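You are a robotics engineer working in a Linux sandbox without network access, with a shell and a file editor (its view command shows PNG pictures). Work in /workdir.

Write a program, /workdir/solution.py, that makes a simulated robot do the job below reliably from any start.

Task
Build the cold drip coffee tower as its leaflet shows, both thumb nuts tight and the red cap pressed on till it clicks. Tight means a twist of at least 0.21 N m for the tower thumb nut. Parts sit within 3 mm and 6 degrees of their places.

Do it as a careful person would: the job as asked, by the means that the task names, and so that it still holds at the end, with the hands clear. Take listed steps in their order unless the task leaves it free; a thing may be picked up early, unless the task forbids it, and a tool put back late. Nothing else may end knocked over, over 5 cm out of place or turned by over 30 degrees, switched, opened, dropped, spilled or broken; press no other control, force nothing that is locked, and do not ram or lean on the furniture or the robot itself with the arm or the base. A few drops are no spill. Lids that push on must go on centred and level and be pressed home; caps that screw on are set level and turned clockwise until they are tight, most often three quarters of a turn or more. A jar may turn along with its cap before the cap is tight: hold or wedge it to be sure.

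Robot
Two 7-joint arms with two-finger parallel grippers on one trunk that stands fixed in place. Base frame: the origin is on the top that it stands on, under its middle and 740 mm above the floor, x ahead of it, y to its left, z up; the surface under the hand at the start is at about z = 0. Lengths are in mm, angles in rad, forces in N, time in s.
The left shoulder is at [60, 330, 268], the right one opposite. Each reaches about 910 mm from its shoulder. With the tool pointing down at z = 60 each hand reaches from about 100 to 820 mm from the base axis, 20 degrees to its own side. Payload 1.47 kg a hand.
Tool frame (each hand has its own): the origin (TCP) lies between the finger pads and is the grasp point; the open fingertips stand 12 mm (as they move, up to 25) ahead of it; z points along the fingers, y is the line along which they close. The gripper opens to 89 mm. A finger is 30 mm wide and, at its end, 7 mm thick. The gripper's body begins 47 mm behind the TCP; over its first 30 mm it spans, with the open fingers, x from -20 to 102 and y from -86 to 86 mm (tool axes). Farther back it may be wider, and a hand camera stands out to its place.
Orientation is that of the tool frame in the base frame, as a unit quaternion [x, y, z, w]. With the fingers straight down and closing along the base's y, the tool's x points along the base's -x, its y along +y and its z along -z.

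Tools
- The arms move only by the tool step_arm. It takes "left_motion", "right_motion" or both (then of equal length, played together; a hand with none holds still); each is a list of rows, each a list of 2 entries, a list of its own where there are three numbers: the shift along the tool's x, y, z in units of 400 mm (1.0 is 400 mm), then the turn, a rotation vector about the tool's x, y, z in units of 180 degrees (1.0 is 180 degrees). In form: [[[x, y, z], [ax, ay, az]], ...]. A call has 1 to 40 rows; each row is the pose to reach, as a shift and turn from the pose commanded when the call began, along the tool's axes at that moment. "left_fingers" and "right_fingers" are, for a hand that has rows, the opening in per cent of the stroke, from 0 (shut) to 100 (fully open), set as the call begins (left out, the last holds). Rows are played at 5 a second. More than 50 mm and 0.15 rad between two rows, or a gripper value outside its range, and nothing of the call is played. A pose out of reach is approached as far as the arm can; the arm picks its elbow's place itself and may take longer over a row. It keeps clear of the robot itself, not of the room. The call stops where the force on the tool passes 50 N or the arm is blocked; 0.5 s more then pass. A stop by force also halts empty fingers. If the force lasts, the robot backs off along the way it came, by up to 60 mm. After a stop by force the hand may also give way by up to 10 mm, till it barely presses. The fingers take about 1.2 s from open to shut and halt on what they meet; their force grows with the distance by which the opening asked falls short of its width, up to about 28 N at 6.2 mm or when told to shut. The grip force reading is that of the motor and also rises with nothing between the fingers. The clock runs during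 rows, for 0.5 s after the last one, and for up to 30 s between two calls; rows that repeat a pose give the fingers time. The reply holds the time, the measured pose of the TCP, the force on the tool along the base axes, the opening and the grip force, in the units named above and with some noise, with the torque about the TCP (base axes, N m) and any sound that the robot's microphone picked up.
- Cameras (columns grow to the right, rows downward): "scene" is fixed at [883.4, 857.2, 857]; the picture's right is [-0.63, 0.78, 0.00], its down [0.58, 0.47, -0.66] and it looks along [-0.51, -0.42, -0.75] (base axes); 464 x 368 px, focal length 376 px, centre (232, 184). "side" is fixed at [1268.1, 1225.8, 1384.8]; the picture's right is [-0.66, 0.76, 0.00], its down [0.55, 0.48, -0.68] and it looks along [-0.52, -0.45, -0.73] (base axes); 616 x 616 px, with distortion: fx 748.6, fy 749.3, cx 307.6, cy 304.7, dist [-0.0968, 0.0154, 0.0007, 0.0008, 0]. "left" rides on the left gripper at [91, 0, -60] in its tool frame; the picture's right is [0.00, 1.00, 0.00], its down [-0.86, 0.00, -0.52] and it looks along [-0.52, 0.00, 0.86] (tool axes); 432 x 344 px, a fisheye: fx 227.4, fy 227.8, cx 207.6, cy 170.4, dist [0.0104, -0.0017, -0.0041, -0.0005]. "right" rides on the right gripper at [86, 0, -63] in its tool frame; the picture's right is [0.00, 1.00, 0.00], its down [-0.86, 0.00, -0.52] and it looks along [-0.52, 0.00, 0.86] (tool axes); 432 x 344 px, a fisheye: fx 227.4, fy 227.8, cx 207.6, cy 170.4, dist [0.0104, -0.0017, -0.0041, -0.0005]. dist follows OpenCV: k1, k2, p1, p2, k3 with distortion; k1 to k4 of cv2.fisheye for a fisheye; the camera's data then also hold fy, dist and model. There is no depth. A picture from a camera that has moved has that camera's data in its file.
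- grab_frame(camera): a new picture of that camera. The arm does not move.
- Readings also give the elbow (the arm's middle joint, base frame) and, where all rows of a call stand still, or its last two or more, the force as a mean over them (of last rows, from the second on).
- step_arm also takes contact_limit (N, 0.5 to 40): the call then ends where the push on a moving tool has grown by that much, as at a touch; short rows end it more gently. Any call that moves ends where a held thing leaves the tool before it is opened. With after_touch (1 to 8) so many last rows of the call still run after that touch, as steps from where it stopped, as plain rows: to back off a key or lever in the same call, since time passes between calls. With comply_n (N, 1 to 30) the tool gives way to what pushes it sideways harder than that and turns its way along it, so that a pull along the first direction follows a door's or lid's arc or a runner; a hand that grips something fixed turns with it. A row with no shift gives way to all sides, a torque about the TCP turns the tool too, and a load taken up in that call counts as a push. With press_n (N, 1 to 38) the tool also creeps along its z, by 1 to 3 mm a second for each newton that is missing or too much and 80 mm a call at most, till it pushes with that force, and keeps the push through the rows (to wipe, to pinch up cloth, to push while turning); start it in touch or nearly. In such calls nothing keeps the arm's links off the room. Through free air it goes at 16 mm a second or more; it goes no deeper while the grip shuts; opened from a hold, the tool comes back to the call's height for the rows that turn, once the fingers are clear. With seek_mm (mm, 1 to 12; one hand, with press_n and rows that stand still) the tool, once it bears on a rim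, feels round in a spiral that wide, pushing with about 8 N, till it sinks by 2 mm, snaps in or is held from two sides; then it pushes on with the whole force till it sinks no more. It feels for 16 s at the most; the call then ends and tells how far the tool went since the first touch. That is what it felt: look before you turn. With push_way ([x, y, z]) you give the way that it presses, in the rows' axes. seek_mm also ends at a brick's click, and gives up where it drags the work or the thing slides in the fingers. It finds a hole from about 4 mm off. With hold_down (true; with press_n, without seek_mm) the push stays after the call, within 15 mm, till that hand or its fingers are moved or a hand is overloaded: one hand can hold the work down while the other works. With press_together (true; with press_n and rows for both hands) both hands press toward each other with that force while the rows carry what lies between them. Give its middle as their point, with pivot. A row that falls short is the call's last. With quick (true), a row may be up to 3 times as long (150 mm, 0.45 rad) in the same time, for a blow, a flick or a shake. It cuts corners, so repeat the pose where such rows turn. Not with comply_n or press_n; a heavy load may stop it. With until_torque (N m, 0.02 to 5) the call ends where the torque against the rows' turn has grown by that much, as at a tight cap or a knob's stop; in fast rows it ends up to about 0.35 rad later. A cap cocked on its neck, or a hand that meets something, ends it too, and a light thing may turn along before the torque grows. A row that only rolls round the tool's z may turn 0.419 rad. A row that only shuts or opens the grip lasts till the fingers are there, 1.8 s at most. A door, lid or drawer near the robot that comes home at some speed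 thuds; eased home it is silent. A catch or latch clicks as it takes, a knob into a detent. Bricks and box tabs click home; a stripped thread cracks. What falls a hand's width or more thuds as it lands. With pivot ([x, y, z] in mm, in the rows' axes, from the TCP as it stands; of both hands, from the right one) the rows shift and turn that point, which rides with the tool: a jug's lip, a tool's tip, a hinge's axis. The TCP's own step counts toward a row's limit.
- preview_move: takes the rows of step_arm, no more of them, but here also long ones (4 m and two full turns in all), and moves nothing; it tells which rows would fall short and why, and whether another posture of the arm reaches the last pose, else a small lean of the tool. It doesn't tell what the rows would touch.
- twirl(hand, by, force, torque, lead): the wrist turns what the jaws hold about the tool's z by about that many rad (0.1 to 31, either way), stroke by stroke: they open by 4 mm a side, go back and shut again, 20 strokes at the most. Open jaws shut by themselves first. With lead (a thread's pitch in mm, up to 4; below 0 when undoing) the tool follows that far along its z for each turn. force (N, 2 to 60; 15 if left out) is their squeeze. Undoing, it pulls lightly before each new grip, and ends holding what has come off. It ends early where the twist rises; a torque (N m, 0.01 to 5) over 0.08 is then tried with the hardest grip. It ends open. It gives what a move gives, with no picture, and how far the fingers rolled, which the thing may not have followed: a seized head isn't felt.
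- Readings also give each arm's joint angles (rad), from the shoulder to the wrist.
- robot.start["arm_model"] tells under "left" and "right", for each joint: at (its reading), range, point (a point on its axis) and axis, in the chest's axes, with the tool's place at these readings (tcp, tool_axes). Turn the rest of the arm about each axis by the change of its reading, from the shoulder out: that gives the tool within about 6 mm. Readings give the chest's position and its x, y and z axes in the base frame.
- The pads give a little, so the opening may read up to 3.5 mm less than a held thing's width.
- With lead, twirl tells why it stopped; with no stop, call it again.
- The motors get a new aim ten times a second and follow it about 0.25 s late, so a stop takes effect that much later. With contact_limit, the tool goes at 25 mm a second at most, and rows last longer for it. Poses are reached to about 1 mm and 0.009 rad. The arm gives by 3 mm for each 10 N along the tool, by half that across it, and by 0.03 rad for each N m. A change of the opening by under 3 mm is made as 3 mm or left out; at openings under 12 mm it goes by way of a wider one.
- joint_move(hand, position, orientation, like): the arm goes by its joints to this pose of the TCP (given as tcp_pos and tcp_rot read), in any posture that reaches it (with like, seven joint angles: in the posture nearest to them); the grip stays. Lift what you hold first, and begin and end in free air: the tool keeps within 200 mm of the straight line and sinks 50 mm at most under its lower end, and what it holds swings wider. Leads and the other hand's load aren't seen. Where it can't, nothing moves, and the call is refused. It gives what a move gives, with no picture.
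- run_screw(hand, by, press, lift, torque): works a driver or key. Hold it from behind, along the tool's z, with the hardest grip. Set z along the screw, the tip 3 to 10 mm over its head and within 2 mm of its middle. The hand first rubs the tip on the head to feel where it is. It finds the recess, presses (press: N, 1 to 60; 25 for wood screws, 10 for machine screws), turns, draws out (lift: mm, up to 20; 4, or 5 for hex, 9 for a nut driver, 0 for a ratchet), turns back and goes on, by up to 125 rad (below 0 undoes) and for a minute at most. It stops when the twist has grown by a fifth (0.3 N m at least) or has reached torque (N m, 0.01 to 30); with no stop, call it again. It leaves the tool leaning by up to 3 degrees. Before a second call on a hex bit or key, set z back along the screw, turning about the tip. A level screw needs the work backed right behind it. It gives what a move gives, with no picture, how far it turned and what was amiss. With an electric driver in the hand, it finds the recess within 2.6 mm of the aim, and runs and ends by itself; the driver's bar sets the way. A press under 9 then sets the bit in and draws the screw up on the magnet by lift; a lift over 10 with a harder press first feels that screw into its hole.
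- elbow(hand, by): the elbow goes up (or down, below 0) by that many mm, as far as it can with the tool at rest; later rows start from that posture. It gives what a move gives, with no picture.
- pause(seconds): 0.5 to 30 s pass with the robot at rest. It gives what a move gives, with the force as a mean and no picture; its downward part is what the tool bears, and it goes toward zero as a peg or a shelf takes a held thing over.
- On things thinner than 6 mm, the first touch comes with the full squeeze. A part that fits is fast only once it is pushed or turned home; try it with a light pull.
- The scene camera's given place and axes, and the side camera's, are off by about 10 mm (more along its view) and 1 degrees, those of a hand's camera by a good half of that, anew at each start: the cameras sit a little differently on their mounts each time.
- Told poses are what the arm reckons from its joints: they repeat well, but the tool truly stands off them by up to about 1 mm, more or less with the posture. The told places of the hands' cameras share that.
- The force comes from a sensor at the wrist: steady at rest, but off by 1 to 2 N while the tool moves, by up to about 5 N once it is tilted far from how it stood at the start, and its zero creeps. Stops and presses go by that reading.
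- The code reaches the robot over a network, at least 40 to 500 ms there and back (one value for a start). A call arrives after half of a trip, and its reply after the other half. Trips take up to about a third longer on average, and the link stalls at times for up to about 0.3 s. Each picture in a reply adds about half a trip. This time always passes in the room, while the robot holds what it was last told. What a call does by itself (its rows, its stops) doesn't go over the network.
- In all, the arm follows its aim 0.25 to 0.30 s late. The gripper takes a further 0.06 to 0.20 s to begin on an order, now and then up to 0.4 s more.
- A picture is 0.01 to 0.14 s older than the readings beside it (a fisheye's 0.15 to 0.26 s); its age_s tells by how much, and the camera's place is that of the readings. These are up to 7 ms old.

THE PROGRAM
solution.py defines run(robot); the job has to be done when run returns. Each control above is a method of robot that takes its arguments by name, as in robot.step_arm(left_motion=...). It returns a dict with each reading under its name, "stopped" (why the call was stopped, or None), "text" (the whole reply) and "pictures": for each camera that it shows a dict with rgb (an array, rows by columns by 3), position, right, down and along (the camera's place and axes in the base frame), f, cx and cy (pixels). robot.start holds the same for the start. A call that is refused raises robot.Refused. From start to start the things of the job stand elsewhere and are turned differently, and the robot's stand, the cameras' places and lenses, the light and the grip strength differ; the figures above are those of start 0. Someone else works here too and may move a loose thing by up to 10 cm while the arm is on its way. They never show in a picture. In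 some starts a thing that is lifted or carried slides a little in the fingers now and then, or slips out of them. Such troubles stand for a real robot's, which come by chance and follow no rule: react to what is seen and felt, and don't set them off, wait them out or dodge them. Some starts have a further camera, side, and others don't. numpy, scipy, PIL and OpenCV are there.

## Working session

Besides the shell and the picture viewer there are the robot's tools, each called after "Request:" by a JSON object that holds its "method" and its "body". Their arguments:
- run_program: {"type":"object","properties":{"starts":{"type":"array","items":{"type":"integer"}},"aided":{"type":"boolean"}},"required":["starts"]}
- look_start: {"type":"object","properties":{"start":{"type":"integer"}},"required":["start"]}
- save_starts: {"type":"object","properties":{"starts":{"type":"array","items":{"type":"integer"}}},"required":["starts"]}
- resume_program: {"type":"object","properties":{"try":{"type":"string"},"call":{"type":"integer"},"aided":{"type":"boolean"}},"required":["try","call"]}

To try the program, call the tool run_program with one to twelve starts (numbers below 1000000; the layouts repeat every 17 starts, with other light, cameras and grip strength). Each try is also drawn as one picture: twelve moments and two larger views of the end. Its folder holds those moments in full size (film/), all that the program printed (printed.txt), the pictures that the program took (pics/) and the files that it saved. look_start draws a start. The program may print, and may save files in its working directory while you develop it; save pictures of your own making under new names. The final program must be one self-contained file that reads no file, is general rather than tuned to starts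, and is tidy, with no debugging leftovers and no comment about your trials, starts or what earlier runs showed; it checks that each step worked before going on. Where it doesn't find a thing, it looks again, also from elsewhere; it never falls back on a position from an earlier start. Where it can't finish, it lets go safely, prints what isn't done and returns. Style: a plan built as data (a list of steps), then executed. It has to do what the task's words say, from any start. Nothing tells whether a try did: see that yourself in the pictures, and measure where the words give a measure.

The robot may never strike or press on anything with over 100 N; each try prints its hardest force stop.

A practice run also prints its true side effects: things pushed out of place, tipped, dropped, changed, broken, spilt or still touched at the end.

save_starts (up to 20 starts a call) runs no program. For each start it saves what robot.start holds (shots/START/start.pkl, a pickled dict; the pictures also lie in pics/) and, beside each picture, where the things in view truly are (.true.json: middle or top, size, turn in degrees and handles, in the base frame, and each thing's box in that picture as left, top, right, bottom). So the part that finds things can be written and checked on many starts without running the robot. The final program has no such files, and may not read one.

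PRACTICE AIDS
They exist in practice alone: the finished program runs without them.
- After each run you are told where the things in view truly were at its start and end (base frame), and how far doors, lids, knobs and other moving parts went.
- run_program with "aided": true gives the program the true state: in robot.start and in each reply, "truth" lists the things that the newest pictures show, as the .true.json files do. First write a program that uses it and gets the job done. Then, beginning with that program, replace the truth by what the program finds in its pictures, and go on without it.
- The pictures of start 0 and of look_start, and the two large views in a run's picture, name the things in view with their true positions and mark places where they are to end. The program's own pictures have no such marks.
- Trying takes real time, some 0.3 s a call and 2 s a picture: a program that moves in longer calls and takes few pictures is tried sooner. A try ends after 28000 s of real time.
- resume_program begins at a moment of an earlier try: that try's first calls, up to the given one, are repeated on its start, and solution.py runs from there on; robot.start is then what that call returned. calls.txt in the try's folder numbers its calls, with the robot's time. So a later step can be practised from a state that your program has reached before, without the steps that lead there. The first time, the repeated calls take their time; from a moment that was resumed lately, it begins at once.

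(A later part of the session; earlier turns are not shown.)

View /workdir/v/side0.png

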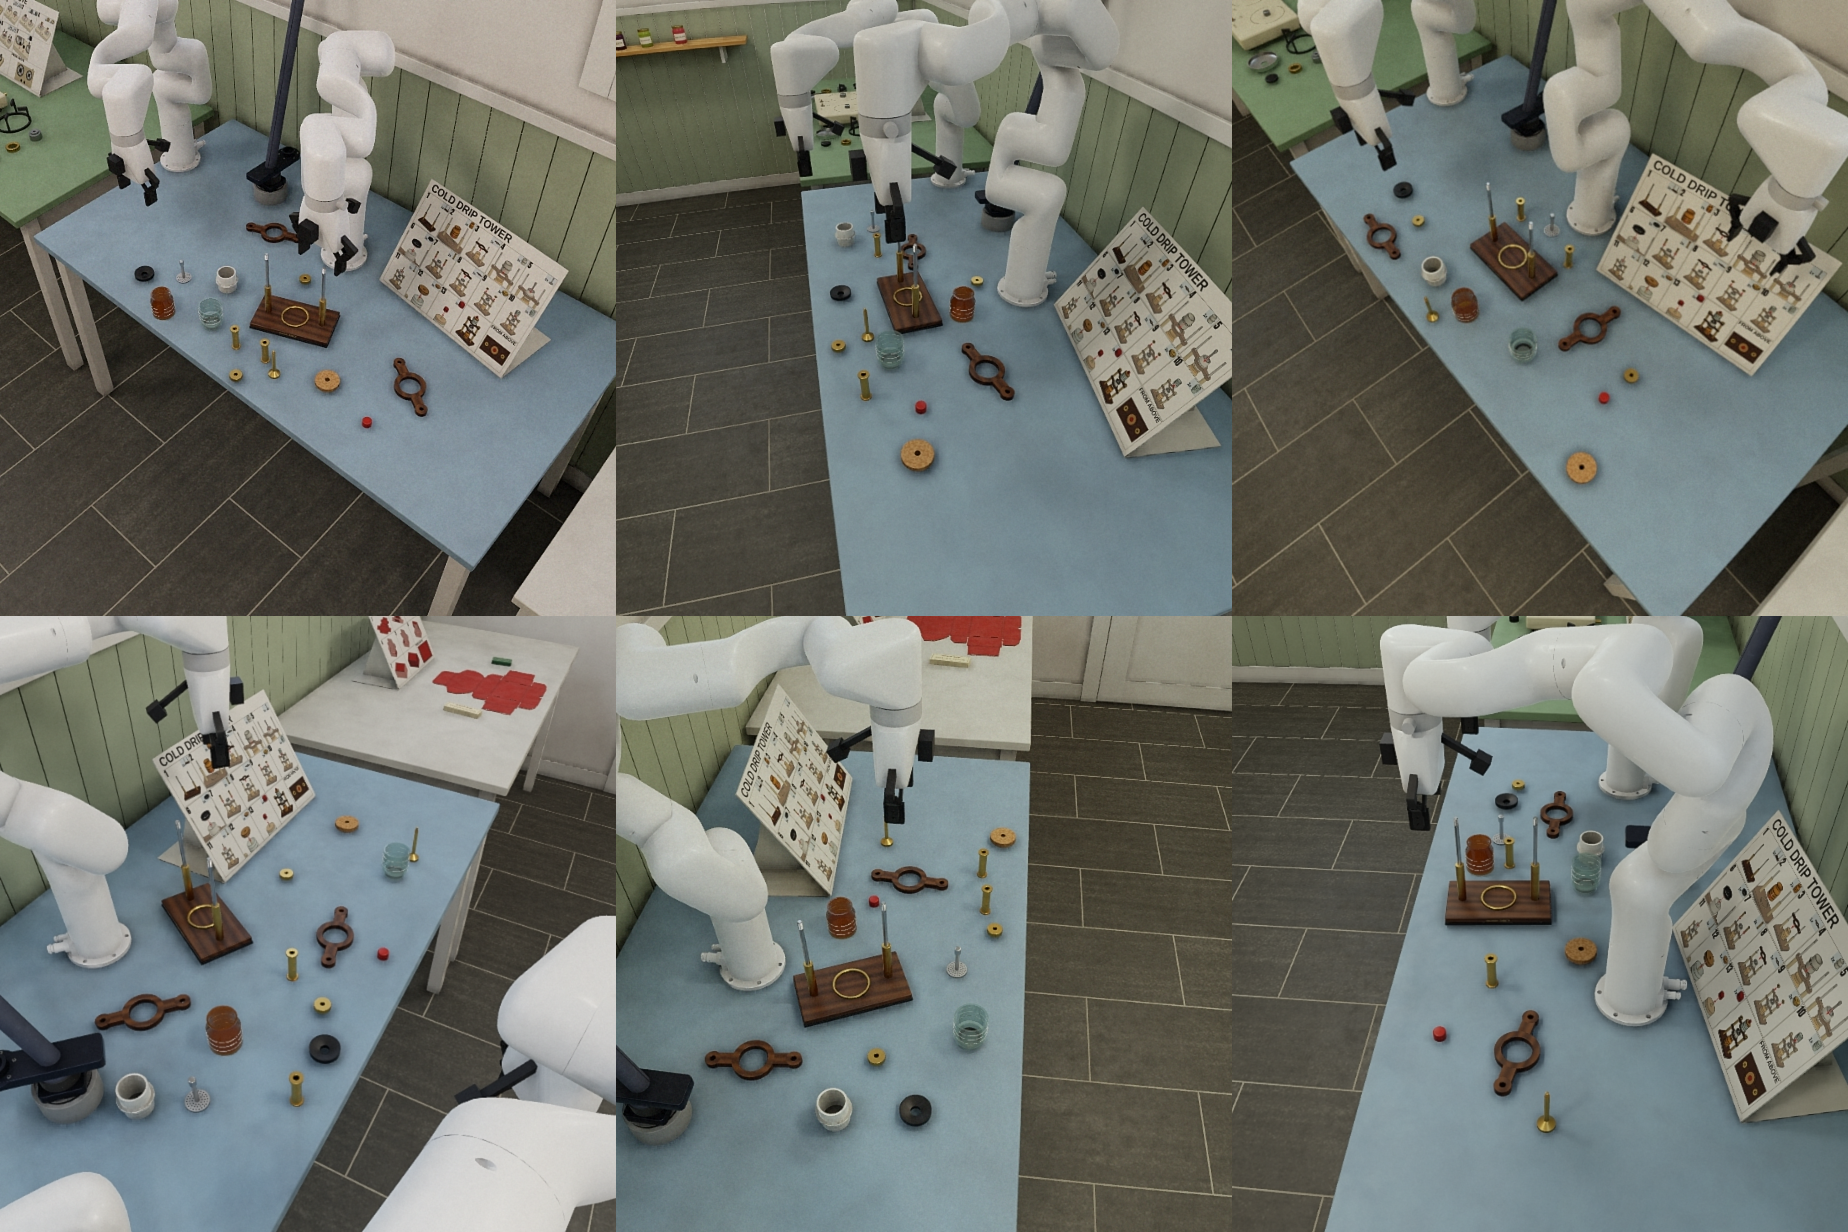

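View /workdir/v/side1.png

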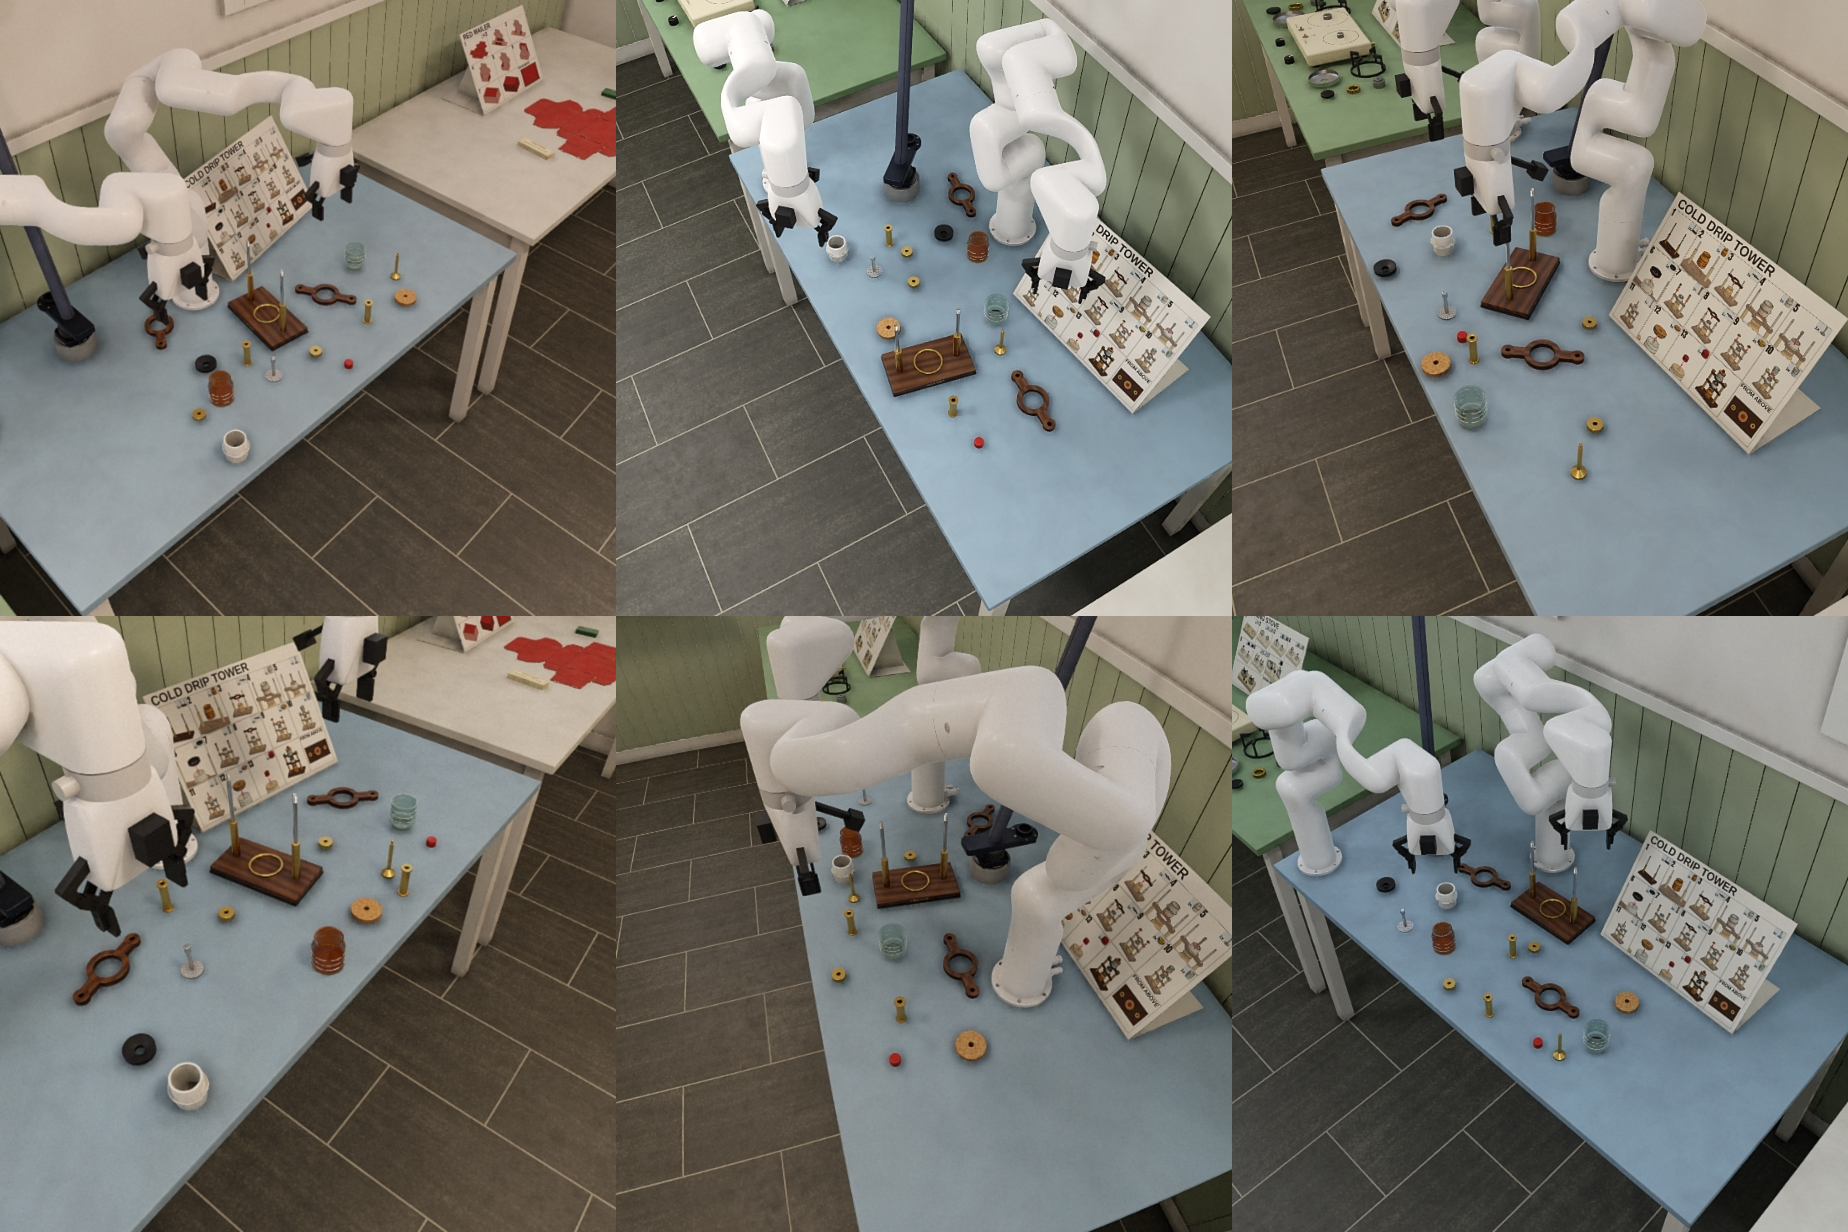

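View /workdir/v/side2.png

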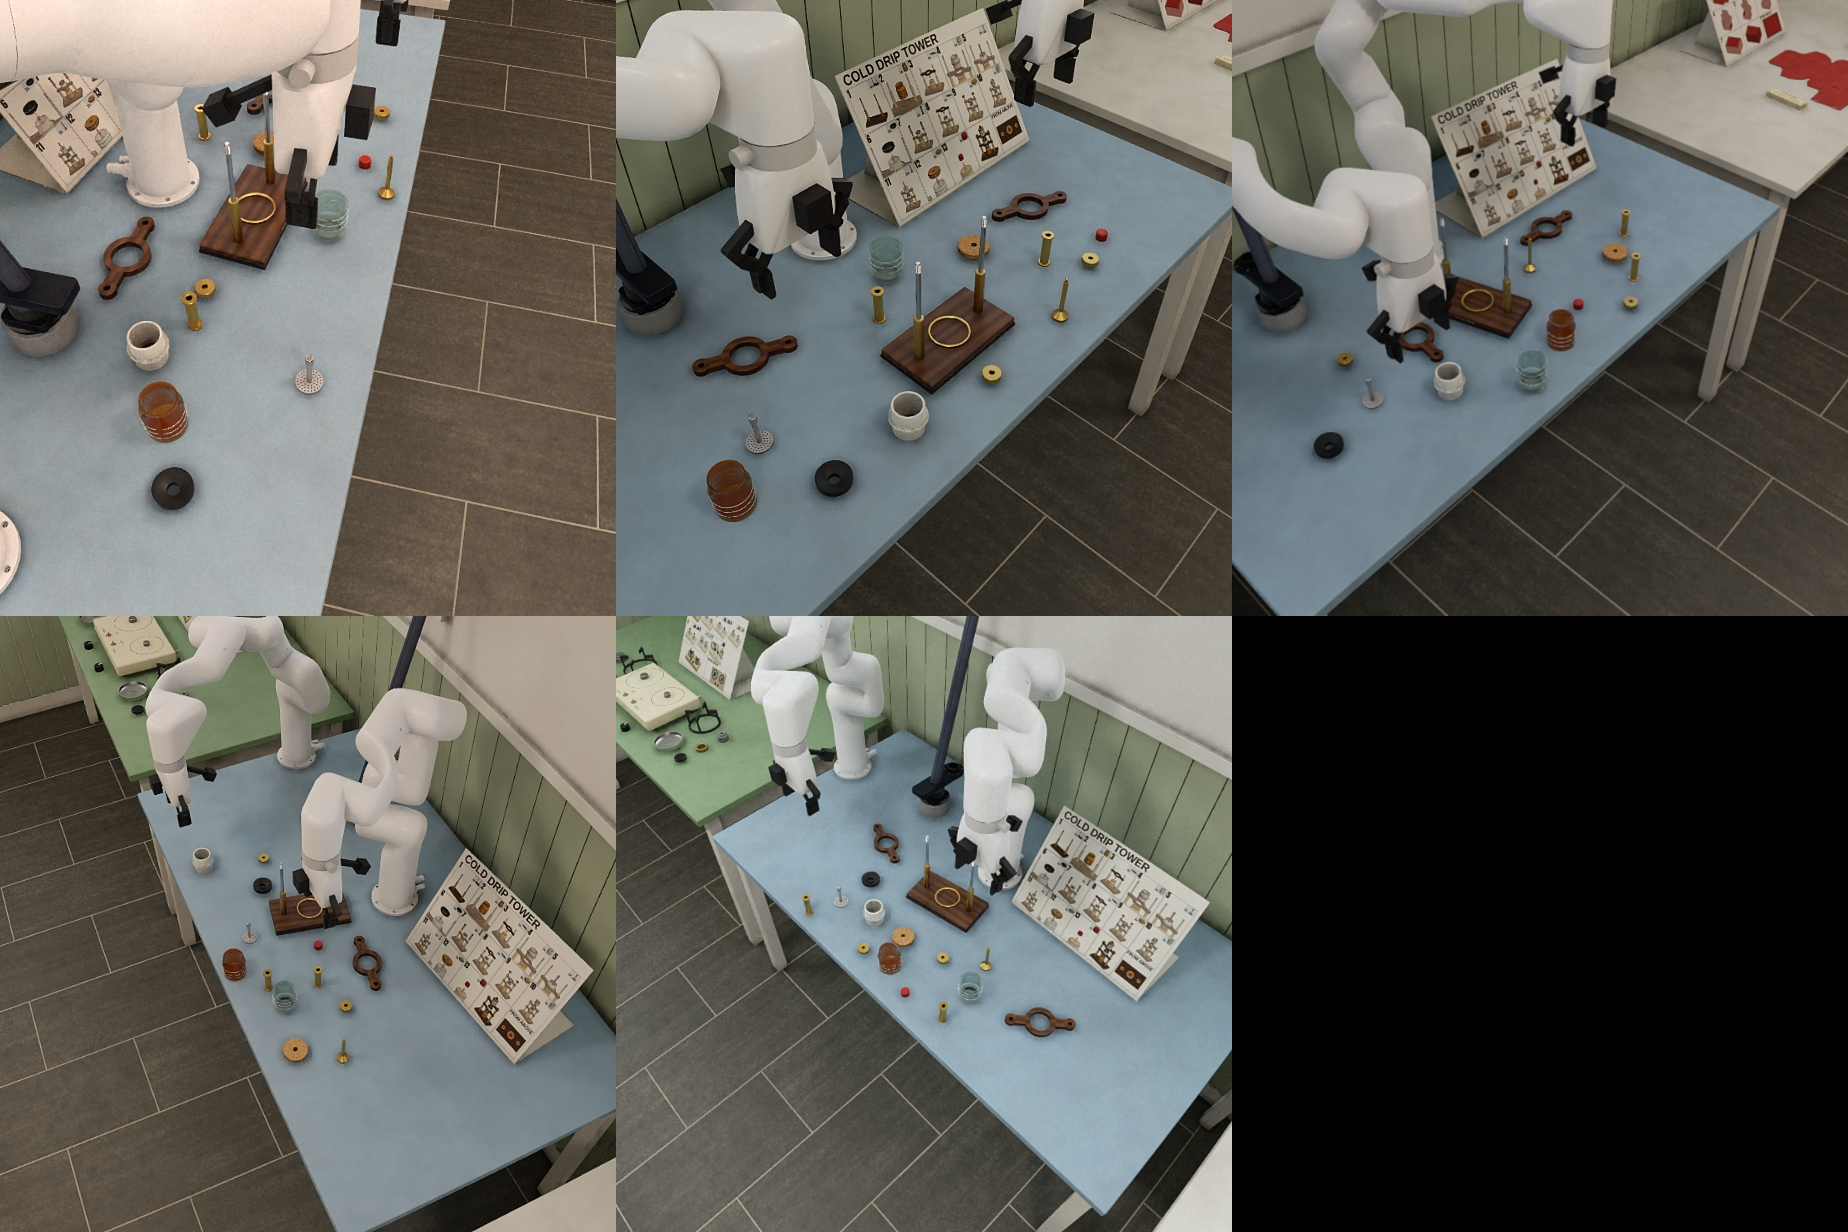

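```bash
cd /workdir; cat > dev/truth.py <<'E'
import json,glob
def truth(i):
    out={}
    for c in ['scene','side','left','right']:
        try: t=json.load(open(f'/workdir/shots/{i}/pics/000_{c}.true.json'))
        except FileNotFoundError: continue
        for th in t['things']:
            out[(th['name'],tuple(th['centre']))]=th
    return list(out.values())
if __name__=='__main__':
    import numpy as np
    from collections import defaultdict
    D=defaultdict(list)
    for i in range(17):
        T=truth(i)
        P=np.array([t['centre'][:2] for t in T])
        d=np.linalg.norm(P[:,None]-P[None],axis=2)+1e4*np.eye(len(P))
        a,b=np.unravel_index(d.argmin(),d.shape)
        print(i,len(T),'mind',round(d.min()),T[a]['name'],T[b]['name'])
        for t in T: D[t['name']].append((i,t['centre'],t['yaw'],t['size']))
    for k,v in D.items():
        print(k,set(tuple(x[3]) for x in v))
        print('   ',' '.join(f"{x[0]}:({x[1][0]:.0f},{x[1][1]:.0f}"+(f",{x[2]:.0f})" if k in('drip tower base','tower shelf') else ')') for x in v))
E
python3 dev/truth.py
```

```text
0 15 mind 49 brass post sleeve drip valve
1 15 mind 70 drip valve tower thumb nut
2 16 mind 76 tower thumb nut red valve cap
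3 16 mind 78 clear water jar drip valve
4 15 mind 64 brass post sleeve tower thumb nut
5 15 mind 61 amber carafe brass post sleeve
6 15 mind 74 amber carafe tower thumb nut
7 16 mind 59 brass post sleeve tower thumb nut
8 15 mind 64 brass post sleeve red valve cap
9 15 mind 59 brass post sleeve drip valve
10 15 mind 82 white filter cup drip valve
11 16 mind 56 brass post sleeve tower thumb nut
12 15 mind 60 brass post sleeve tower thumb nut
13 15 mind 82 tower thumb nut red valve cap
14 15 mind 87 brass post sleeve wooden jar lid
15 15 mind 68 brass post sleeve clear water jar
16 15 mind 82 amber carafe tower thumb nut
drip tower base {(202.0, 112.0, 212.0)}
    0:(332,394,113) 1:(350,310,-87) 2:(303,314,91) 3:(273,327,-75) 4:(263,292,-156) 5:(313,115,-175) 6:(267,394,-9) 7:(532,228,123) 8:(285,299,43) 9:(274,402,-171) 10:(195,2,174) 11:(281,324,-133) 12:(240,285,84) 13:(406,297,-90) 14:(286,296,17) 15:(291,283,-12) 16:(244,301,-80)
amber carafe {(58.0, 58.0, 66.0)}
    0:(526,121) 1:(235,379) 2:(469,355) 3:(255,32) 4:(213,444) 5:(364,0) 6:(379,143) 7:(174,261) 8:(149,140) 9:(510,292) 10:(319,-176) 11:(388,48) 12:(229,-101) 13:(394,-118) 14:(479,339) 15:(539,377) 16:(494,345)
tower shelf {(168.0, 74.0, 12.0)}
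    0:(122,128,-68) 0:(307,728,-123) 1:(289,96,78) 1:(240,563,-75) 2:(509,41,87) 2:(285,566,175) 3:(128,131,-178) 3:(512,213,60) 4:(123,122,-173) 4:(328,595,-5) 5:(217,-191,-93) 5:(245,461,-103) 6:(88,187,146) 6:(312,564,-154) 7:(-17,169,36) 7:(557,484,-137) 8:(398,-65,18) 8:(339,512,-33) 9:(222,43,-77) 9:(244,705,-134) 10:(-49,-188,44) 10:(168,255,90) 11:(140,140,-121) 11:(556,310,-131) 12:(68,153,88) 12:(181,624,-110) 13:(195,49,-116) 13:(285,672,-112) 14:(257,147,-7) 14:(211,601,88) 15:(147,19,96) 15:(227,493,-100) 16:(218,19,-110) 16:(346,713,130)
white filter cup {(58.0, 58.0, 54.0)}
    0:(356,179) 1:(464,-3) 2:(471,232) 3:(101,-48) 4:(284,37) 5:(138,-46) 6:(521,60) 7:(272,-91) 8:(397,106) 9:(505,-33) 10:(357,-84) 11:(234,45) 12:(172,-8) 13:(476,131) 14:(410,98) 15:(493,6) 16:(426,207)
stemmed sieve {(40.0, 40.0, 64.0)}
    0:(410,70) 1:(375,-57) 2:(169,302) 3:(190,-66) 4:(450,364) 5:(330,-94) 6:(417,272) 7:(299,17) 8:(468,313) 9:(337,133) 10:(241,-383) 11:(319,-58) 12:(398,4) 13:(340,-36) 14:(321,-18) 15:(466,292) 16:(455,100)
black drip spreader {(52.0, 52.0, 15.0)}
    0:(474,-14) 1:(505,241) 2:(386,-53) 3:(407,-37) 4:(411,60) 5:(333,-226) 6:(279,180) 7:(133,158) 8:(545,120) 9:(392,-32) 10:(394,-309) 11:(170,-127) 12:(271,-188) 13:(466,-5) 14:(350,-139) 15:(371,147) 16:(347,99)
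brass post sleeve {(22.0, 22.0, 66.0)}
    0:(485,339) 0:(469,421) 1:(492,568) 1:(385,84) 2:(202,219) 2:(206,405) 3:(338,-109) 3:(403,138) 4:(494,526) 4:(481,634) 5:(303,316) 5:(304,-9) 6:(341,258) 6:(454,568) 7:(199,27) 7:(635,315) 8:(262,93) 8:(467,461) 9:(191,211) 9:(520,522) 10:(371,96) 10:(322,339) 11:(418,221) 11:(598,167) 12:(214,58) 12:(90,462) 13:(288,254) 13:(404,558) 14:(472,595) 14:(358,711) 15:(366,499) 15:(480,456) 16:(540,68) 16:(505,545)
clear water jar {(58.0, 58.0, 68.0)}
    0:(475,244) 1:(427,491) 2:(435,517) 3:(705,365) 4:(486,211) 5:(147,48) 6:(287,707) 7:(357,350) 8:(527,599) 9:(405,701) 10:(296,180) 11:(693,409) 12:(363,282) 13:(222,339) 14:(514,213) 15:(464,522) 16:(414,545)
drip valve {(28.0, 28.0, 88.0)}
    0:(487,467) 1:(463,405) 2:(537,316) 3:(771,407) 4:(261,714) 5:(190,588) 6:(396,752) 7:(444,382) 8:(405,786) 9:(468,549) 10:(348,-2) 11:(717,327) 12:(440,389) 13:(506,464) 14:(281,464) 15:(399,708) 16:(322,515)
wooden jar lid {(58.0, 58.0, 16.0)}
    0:(425,577) 1:(425,724) 2:(504,778) 3:(669,574) 4:(521,753) 5:(150,234) 6:(473,697) 7:(461,108) 8:(541,447) 9:(496,430) 10:(213,438) 11:(579,490) 12:(215,460) 13:(289,496) 14:(393,631) 15:(493,649) 16:(415,309)
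tower thumb nut {(30.0, 30.0, 15.0)}
    0:(207,318) 0:(554,407) 1:(163,276) 1:(530,425) 2:(413,64) 2:(297,706) 3:(432,50) 3:(472,424) 4:(332,152) 4:(517,466) 5:(312,-294) 5:(54,181) 6:(387,69) 6:(439,393) 7:(311,127) 7:(221,82) 8:(213,479) 8:(332,714) 9:(297,263) 9:(315,543) 10:(179,-101) 10:(422,210) 11:(402,275) 11:(517,69) 12:(210,118) 12:(397,596) 13:(506,283) 13:(466,613) 14:(205,9) 14:(521,518) 15:(330,54) 15:(334,589) 16:(513,265) 16:(387,426)
red valve cap {(22.0, 22.0, 16.0)}
    0:(453,715) 1:(395,624) 2:(373,704) 3:(583,137) 4:(265,520) 5:(375,438) 6:(522,419) 7:(693,390) 8:(466,397) 9:(488,687) 10:(356,423) 11:(686,279) 12:(391,454) 13:(441,691) 14:(440,442) 15:(317,393) 16:(522,432)
cold drip tower leaflet {(420.0, 193.0, 265.0)}
    2:(36,652) 3:(421,658) 7:(326,602) 11:(449,656)
```

Request:
{"method": "look_start", "body": {"start": 13}}

```text
time_s: 0.0
left_tcp_pos: [383.4, 520.1, 359.5]
left_tcp_rot: [0.0, 1.0, 0.0, 0.0]
left_contact_force: [0.0, 0.0, 0.0]
left_moment: [0.0, 0.0, 0.0]
left_opening: 88.8
left_gripper_force: 0.1
left_joint angles: [-0.956, -0.368, 0.34, 2.007, 0.12, 1.484, 2.494]
left_elbow: [40.1, 271.0, 558.9]
right_tcp_pos: [388.1, 48.0, 316.0]
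right_tcp_rot: [0.0, 1.0, 0.0, -0.002]
right_contact_force: [0.0, 0.0, 0.0]
right_moment: [0.0, 0.0, 0.0]
right_opening: 88.8
right_gripper_force: 0.1
right_joint angles: [0.773, 0.073, 0.086, 1.703, -0.003, 1.368, -2.283]
right_elbow: [110.1, -275.9, 556.0]
chest position: [0.1, 0.1, 268.1]
chest axes: [[1.0, 0.0004, 0.0], [-0.0004, 1.0, 0.0], [0.0, 0.0, 1.0]]
pictures: runs/002_start13/pics/000_scene.png, runs/002_start13/pics/000_right.png, runs/002_start13/pics/000_left.png, runs/002_start13/pics/000_side.png
```

View /workdir/runs/002_start13/pics/000_side.png

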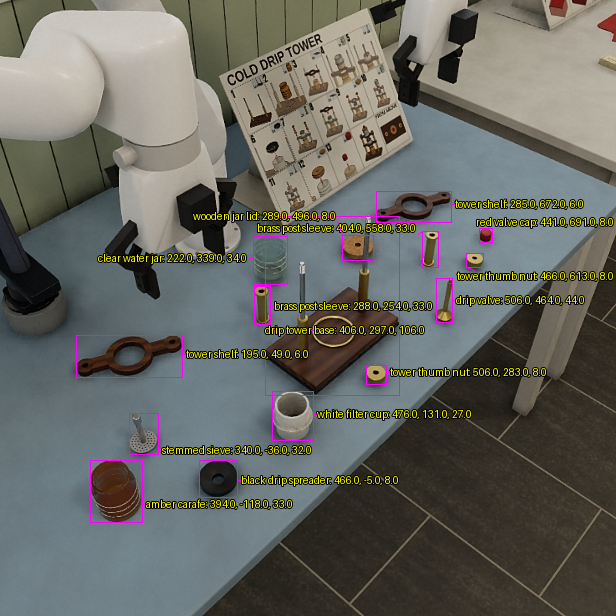

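```bash
cd /workdir; python3 - <<'E'
import sys; sys.path.insert(0,'dev')
from truth import truth
for i in (2,3,7,11):
    for t in truth(i):
        if 'leaflet' in t['name']: print(i,t)
import cv2
im=cv2.imread('shots/13/pics/000_side.png')
cv2.imwrite('v/a.png',cv2.resize(im[0:240,200:430],None,fx=5,fy=5,interpolation=cv2.INTER_CUBIC))
E
```

```text
2 {'name': 'cold drip tower leaflet', 'centre': [36.0, 652.0, 133.0], 'size': [420.0, 193.0, 265.0], 'yaw': 100.0, 'tilt': 0, 'foot_top_z': [0.0, 265.0], 'box': [408, -26, 415, -18]}
3 {'name': 'cold drip tower leaflet', 'centre': [421.0, 658.0, 133.0], 'size': [420.0, 193.0, 265.0], 'yaw': 44.0, 'tilt': 0, 'foot_top_z': [0.0, 265.0]}
7 {'name': 'cold drip tower leaflet', 'centre': [326.0, 602.0, 133.0], 'size': [420.0, 193.0, 265.0], 'yaw': 53.0, 'tilt': 0, 'foot_top_z': [0.0, 265.0], 'box': [385, -24, 465, 143]}
11 {'name': 'cold drip tower leaflet', 'centre': [449.0, 656.0, 133.0], 'size': [420.0, 193.0, 265.0], 'yaw': 42.0, 'tilt': 0, 'foot_top_z': [0.0, 265.0], 'box': [390, 29, 462, 245]}
```

View /workdir/v/a.png

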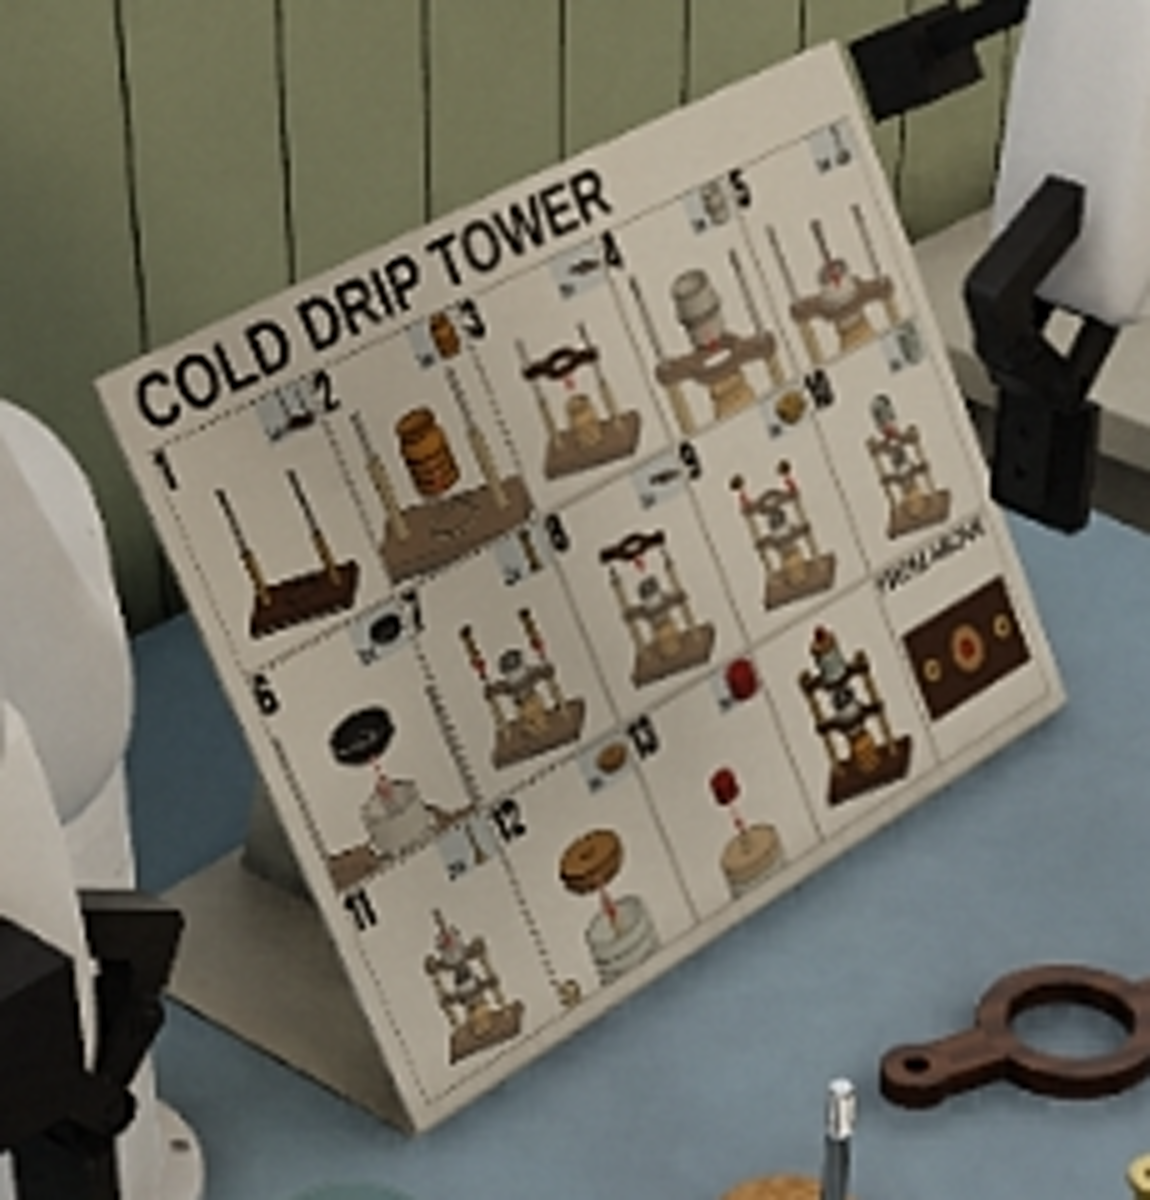

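```bash
cd /workdir; cat > dev/lib0.py <<'E'
import numpy as np, cv2, pickle, time
from scipy.spatial.transform import Rotation as Rot, Slerp
np.set_printoptions(precision=2, suppress=True, linewidth=200)
def down(yaw):
    c,s=np.cos(yaw),np.sin(yaw)
    return np.array([[-c,-s,0],[-s,c,0],[0,0,-1.]])
class Arm:
    def __init__(s, robot, hand):
        s.r=robot; s.h=hand; s.last=robot.start; s.sync(); s.n=0
    def sync(s):
        s.p=np.array(s.last[s.h+'_tcp_pos'],float); s.R=Rot.from_quat(s.last[s.h+'_tcp_rot']).as_matrix()
    def meas(s):
        return np.array(s.last[s.h+'_tcp_pos'],float), Rot.from_quat(s.last[s.h+'_tcp_rot']).as_matrix()
    def rows(s, poses):
        return [[(s.R.T@(p-s.p)/400).tolist(), (Rot.from_matrix(s.R.T@R).as_rotvec()/np.pi).tolist()] for p,R in poses]
    def move(s, p=None, R=None, fingers=None, step=45, astep=0.14, hold=0, quiet=False, **kw):
        p=s.p.copy() if p is None else np.array(p,float); R=s.R.copy() if R is None else R
        rv=Rot.from_matrix(s.R.T@R).as_rotvec()
        n=max(1,int(np.ceil(max(np.linalg.norm(p-s.p)/step, np.linalg.norm(rv)/astep))))
        poses=[(s.p+(p-s.p)*k/n, s.R@Rot.from_rotvec(rv*k/n).as_matrix()) for k in range(1,n+1)]+[(p,R)]*hold
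        while poses:
            part,poses=poses[:40],poses[40:]
            a={s.h+'_motion':s.rows(part)}
            if fingers is not None: a[s.h+'_fingers']=fingers
            s.last=s.r.step_arm(**a,**kw)
            if s.last['stopped'] or 'press_n' in kw or 'comply_n' in kw:
                s.sync(); break
            s.p,s.R=part[-1]
        mp,mR=s.meas()
        if not quiet: print(s.h,'t',s.last['time_s'],'to',p,'err',mp-p,'aerr',Rot.from_matrix(mR@R.T).as_rotvec()*1000,'F',s.last[s.h+'_contact_force'],'open',s.last[s.h+'_opening'],s.last[s.h+'_gripper_force'],'q',s.last[s.h+'_joint angles'],'stop',s.last['stopped'],list(s.last.get('pictures',{})))
        return s.last
    def snap(s,name,cam=None):
        r=s.r.grab_frame(camera=cam or s.h)
        pickle.dump(r,open(name+'.pkl','wb'))
        cv2.imwrite(name+'.png',r['pictures'][cam or s.h]['rgb'][...,::-1])
        return r
CAMP={'left':np.array([91,0,-60.]),'right':np.array([86,0,-63.])}
CAMR=np.array([[0,-0.856,-0.517],[1,0,0],[0,-0.517,0.856]])
CAMR=Rot.from_matrix(CAMR).as_matrix()
def look(hand,target,along,dist,downhint):
    a=np.array(along,float); a/=np.linalg.norm(a)
    d=np.array(downhint,float); d-=a*(d@a); d/=np.linalg.norm(d)
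    Rc=np.stack([np.cross(d,a),d,a],1)
    R=Rc@CAMR.T
    return np.array(target)-a*dist-R@CAMP[hand],R
E
cat dev/lib0.py - > solution.py <<'E'
def run(robot):
    L=Arm(robot,'left')
    yaw=np.radians(42); u=np.array([np.cos(yaw),np.sin(yaw),0]); f=np.array([np.sin(yaw),-np.cos(yaw),0])
    c=np.array([449,656,0.])+96*f
    up=-f*np.sin(np.radians(27))+np.array([0,0,np.cos(np.radians(27))])
    n=np.cross(u,up)
    print(n)
    r=L.move([450,400,380],down(-1.3)); print(r['text'])
    L.move([500,420,380],down(-2.6))
    L.move([520,450,380],down(-3.98))
    p,R=look('left',c+up*150,-n,280,up); L.move(p,R,hold=2); r=L.snap('all'); print(r['text']); print({k:v for k,v in r.items() if k not in('text','pictures')})
    for j,h in enumerate([215,130,60]):
        xs=[-160,-80,0,80,160]
        for i in (range(5) if j%2==0 else range(4,-1,-1)):
            p,R=look('left',c+up*h+u*xs[i],-n,135,up); L.move(p,R,hold=2); L.snap(f'leaf{j}{i}')
    L.move(L.p+n*100+[0,0,100])
E
```

```text
(no output)
```

Request:
{"method": "run_program", "body": {"starts": [11], "aided": true}}

```text
start 11: the program ran to its end; ended at 41 s after 36 calls; force stops 0; side effects: none; picture: runs/003_start11/film.png
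truly, at the start (base frame, mm): drip tower base middle [281.0, 324.0, 106.0], turned -133.0 degrees; amber carafe middle [388.0, 48.0, 33.0], turned 10.0 degrees; tower shelf middle [140.0, 140.0, 6.0], turned -121.0 degrees; white filter cup middle [234.0, 45.0, 27.0], turned -166.0 degrees; stemmed sieve middle [319.0, -58.0, 32.0], turned -29.0 degrees; black drip spreader middle [170.0, -127.0, 8.0], turned 60.0 degrees; brass post sleeve middle [418.0, 221.0, 33.0], turned 47.0 degrees; brass post sleeve middle [598.0, 167.0, 33.0], turned -44.0 degrees; tower shelf middle [556.0, 310.0, 6.0], turned -131.0 degrees; clear water jar middle [693.0, 409.0, 34.0], turned 86.0 degrees; drip valve middle [717.0, 327.0, 44.0], turned -105.0 degrees; wooden jar lid middle [579.0, 490.0, 8.0], turned 107.0 degrees; tower thumb nut middle [402.0, 275.0, 8.0], turned -114.0 degrees; tower thumb nut middle [517.0, 69.0, 8.0], turned 77.0 degrees; red valve cap middle [686.0, 279.0, 8.0], turned -99.0 degrees; cold drip tower leaflet middle [449.0, 656.0, 133.0], turned 42.0 degrees
truly, at the end (base frame, mm): drip tower base middle [281.0, 324.0, 106.0], turned -133.0 degrees; amber carafe middle [388.0, 48.0, 33.0], turned 10.0 degrees; tower shelf middle [140.0, 140.0, 6.0], turned -121.0 degrees; white filter cup middle [234.0, 45.0, 27.0], turned -166.0 degrees; stemmed sieve middle [319.0, -58.0, 32.0], turned -29.0 degrees; black drip spreader middle [170.0, -127.0, 8.0], turned 60.0 degrees; brass post sleeve middle [418.0, 221.0, 33.0], turned 47.0 degrees; brass post sleeve middle [598.0, 167.0, 33.0], turned -44.0 degrees; tower shelf middle [556.0, 310.0, 6.0], turned -131.0 degrees; clear water jar middle [693.0, 409.0, 34.0], turned 86.0 degrees; drip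 valve middle [717.0, 327.0, 44.0], turned -105.0 degrees; wooden jar lid middle [579.0, 490.0, 8.0], turned 107.0 degrees; tower thumb nut middle [402.0, 275.0, 8.0], turned -114.0 degrees; tower thumb nut middle [517.0, 69.0, 8.0], turned 77.0 degrees; red valve cap middle [686.0, 279.0, 8.0], turned -99.0 degrees; cold drip tower leaflet middle [449.0, 656.0, 133.0], turned 42.0 degrees
2, 1.772, -0.557, 1.372, -1.107] stop None []
left t 18.5 to [514.95 702.31 249.95] err [-0.45 -0.11 -0.35] aerr [-1.17 -3.01 -2.49] F [0.0, -0.5, 0.0] open 88.8 0.1 q [-0.52, 0.485, 0.056, 1.391, -0.564, 1.449, -1.185] stop None []
left t 20.4 to [574.4  755.84 249.95] err [-0.2  -0.24 -0.15] aerr [-1.17 -3.01 -2.49] F [-0.2, -0.6, -0.1] open 88.8 0.1 q [-0.503, 0.913, 0.017, 0.7, -0.553, 1.66, -1.344] stop None []
left t 22.2 to [600.23 727.16 174.21] err [-0.23 -0.56 -0.51] aerr [-0.39 -1.25 -2.26] F [-0.1, -0.5, -0.2] open 88.8 0.1 q [-0.461, 0.951, 0.026, 0.838, -0.55, 1.534, -1.211] stop None []
left t 24.1 to [540.77 673.63 174.21] err [-0.07 -0.63  0.29] aerr [-1.17 -3.01 -2.49] F [-0.1, -0.5, -0.2] open 88.8 0.1 q [-0.496, 0.579, 0.098, 1.449, -0.592, 1.354, -1.047] stop None []
left t 25.9 to [481.32 620.1  174.21] err [-0.12 -0.3  -0.01] aerr [-1.17 -3.01 -2.49] F [0.1, -0.3, 0.1] open 88.8 0.0 q [-0.49, 0.325, 0.117, 1.826, -0.583, 1.264, -0.956] stop None []
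left t 27.8 to [421.87 566.57 174.21] err [-0.37 -0.47 -0.21] aerr [-1.17 -3.01 -2.49] F [-0.1, -0.3, -0.1] open 88.8 0.0 q [-0.468, 0.093, 0.141, 2.129, -0.557, 1.215, -0.89] stop None []
left t 29.7 to [362.42 513.04 174.21] err [-0.32 -0.44 -0.11] aerr [-1.17 -3.01 -2.49] F [0.0, -0.6, -0.1] open 88.8 0.1 q [-0.426, -0.138, 0.171, 2.386, -0.499, 1.208, -0.843] stop None []
left t 31.6 to [383.68 489.42 111.84] err [ 0.22 -0.22 -0.14] aerr [-1.17 -3.01 -2.49] F [-0.3, -0.5, -0.1] open 88.8 0.1 q [-0.394, 0.038, 0.201, 2.384, -0.543, 1.093, -0.688] stop None []
left t 33.5 to [443.14 542.95 111.84] err [ 0.16 -0.05  0.46] aerr [-1.17 -3.01 -2.49] F [-0.1, -0.3, -0.1] open 88.8 0.1 q [-0.424, 0.241, 0.154, 2.124, -0.592, 1.126, -0.756] stop None []
left t 35.4 to [502.59 596.49 111.84] err [-0.39  0.21  0.06] aerr [-2.93 -2.23 -1.98] F [-0.2, -0.9, -0.3] open 88.8 0.0 q [-0.44, 0.45, 0.115, 1.822, -0.606, 1.185, -0.846] stop None []
left t 37.2 to [562.04 650.02 111.84] err [ 0.26 -0.12 -0.34] aerr [-1.17 -3.01 -2.49] F [-0.2, -0.4, -0.2] open 88.8 0.1 q [-0.469, 0.693, 0.122, 1.44, -0.62, 1.293, -0.946] stop None []
left t 39.2 to [621.49 703.55 111.84] err [0.11 0.05 0.56] aerr [ 1.37 -2.04 -2.76] F [-0.3, -0.5, -0.2] open 88.8 0.1 q [-0.445, 1.058, 0.084, 0.815, -0.595, 1.492, -1.119] stop None []
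left t 40.9 to [681.11 637.33 257.24] err [-41.61  44.87 -99.74] aerr [-3.43 -2.01 -3.74] F [-0.9, -0.2, -0.3] open 88.8 0.1 q [-0.365, 1.26, 0.054, 0.325, -0.569, 1.756, -1.236] stop None []
```

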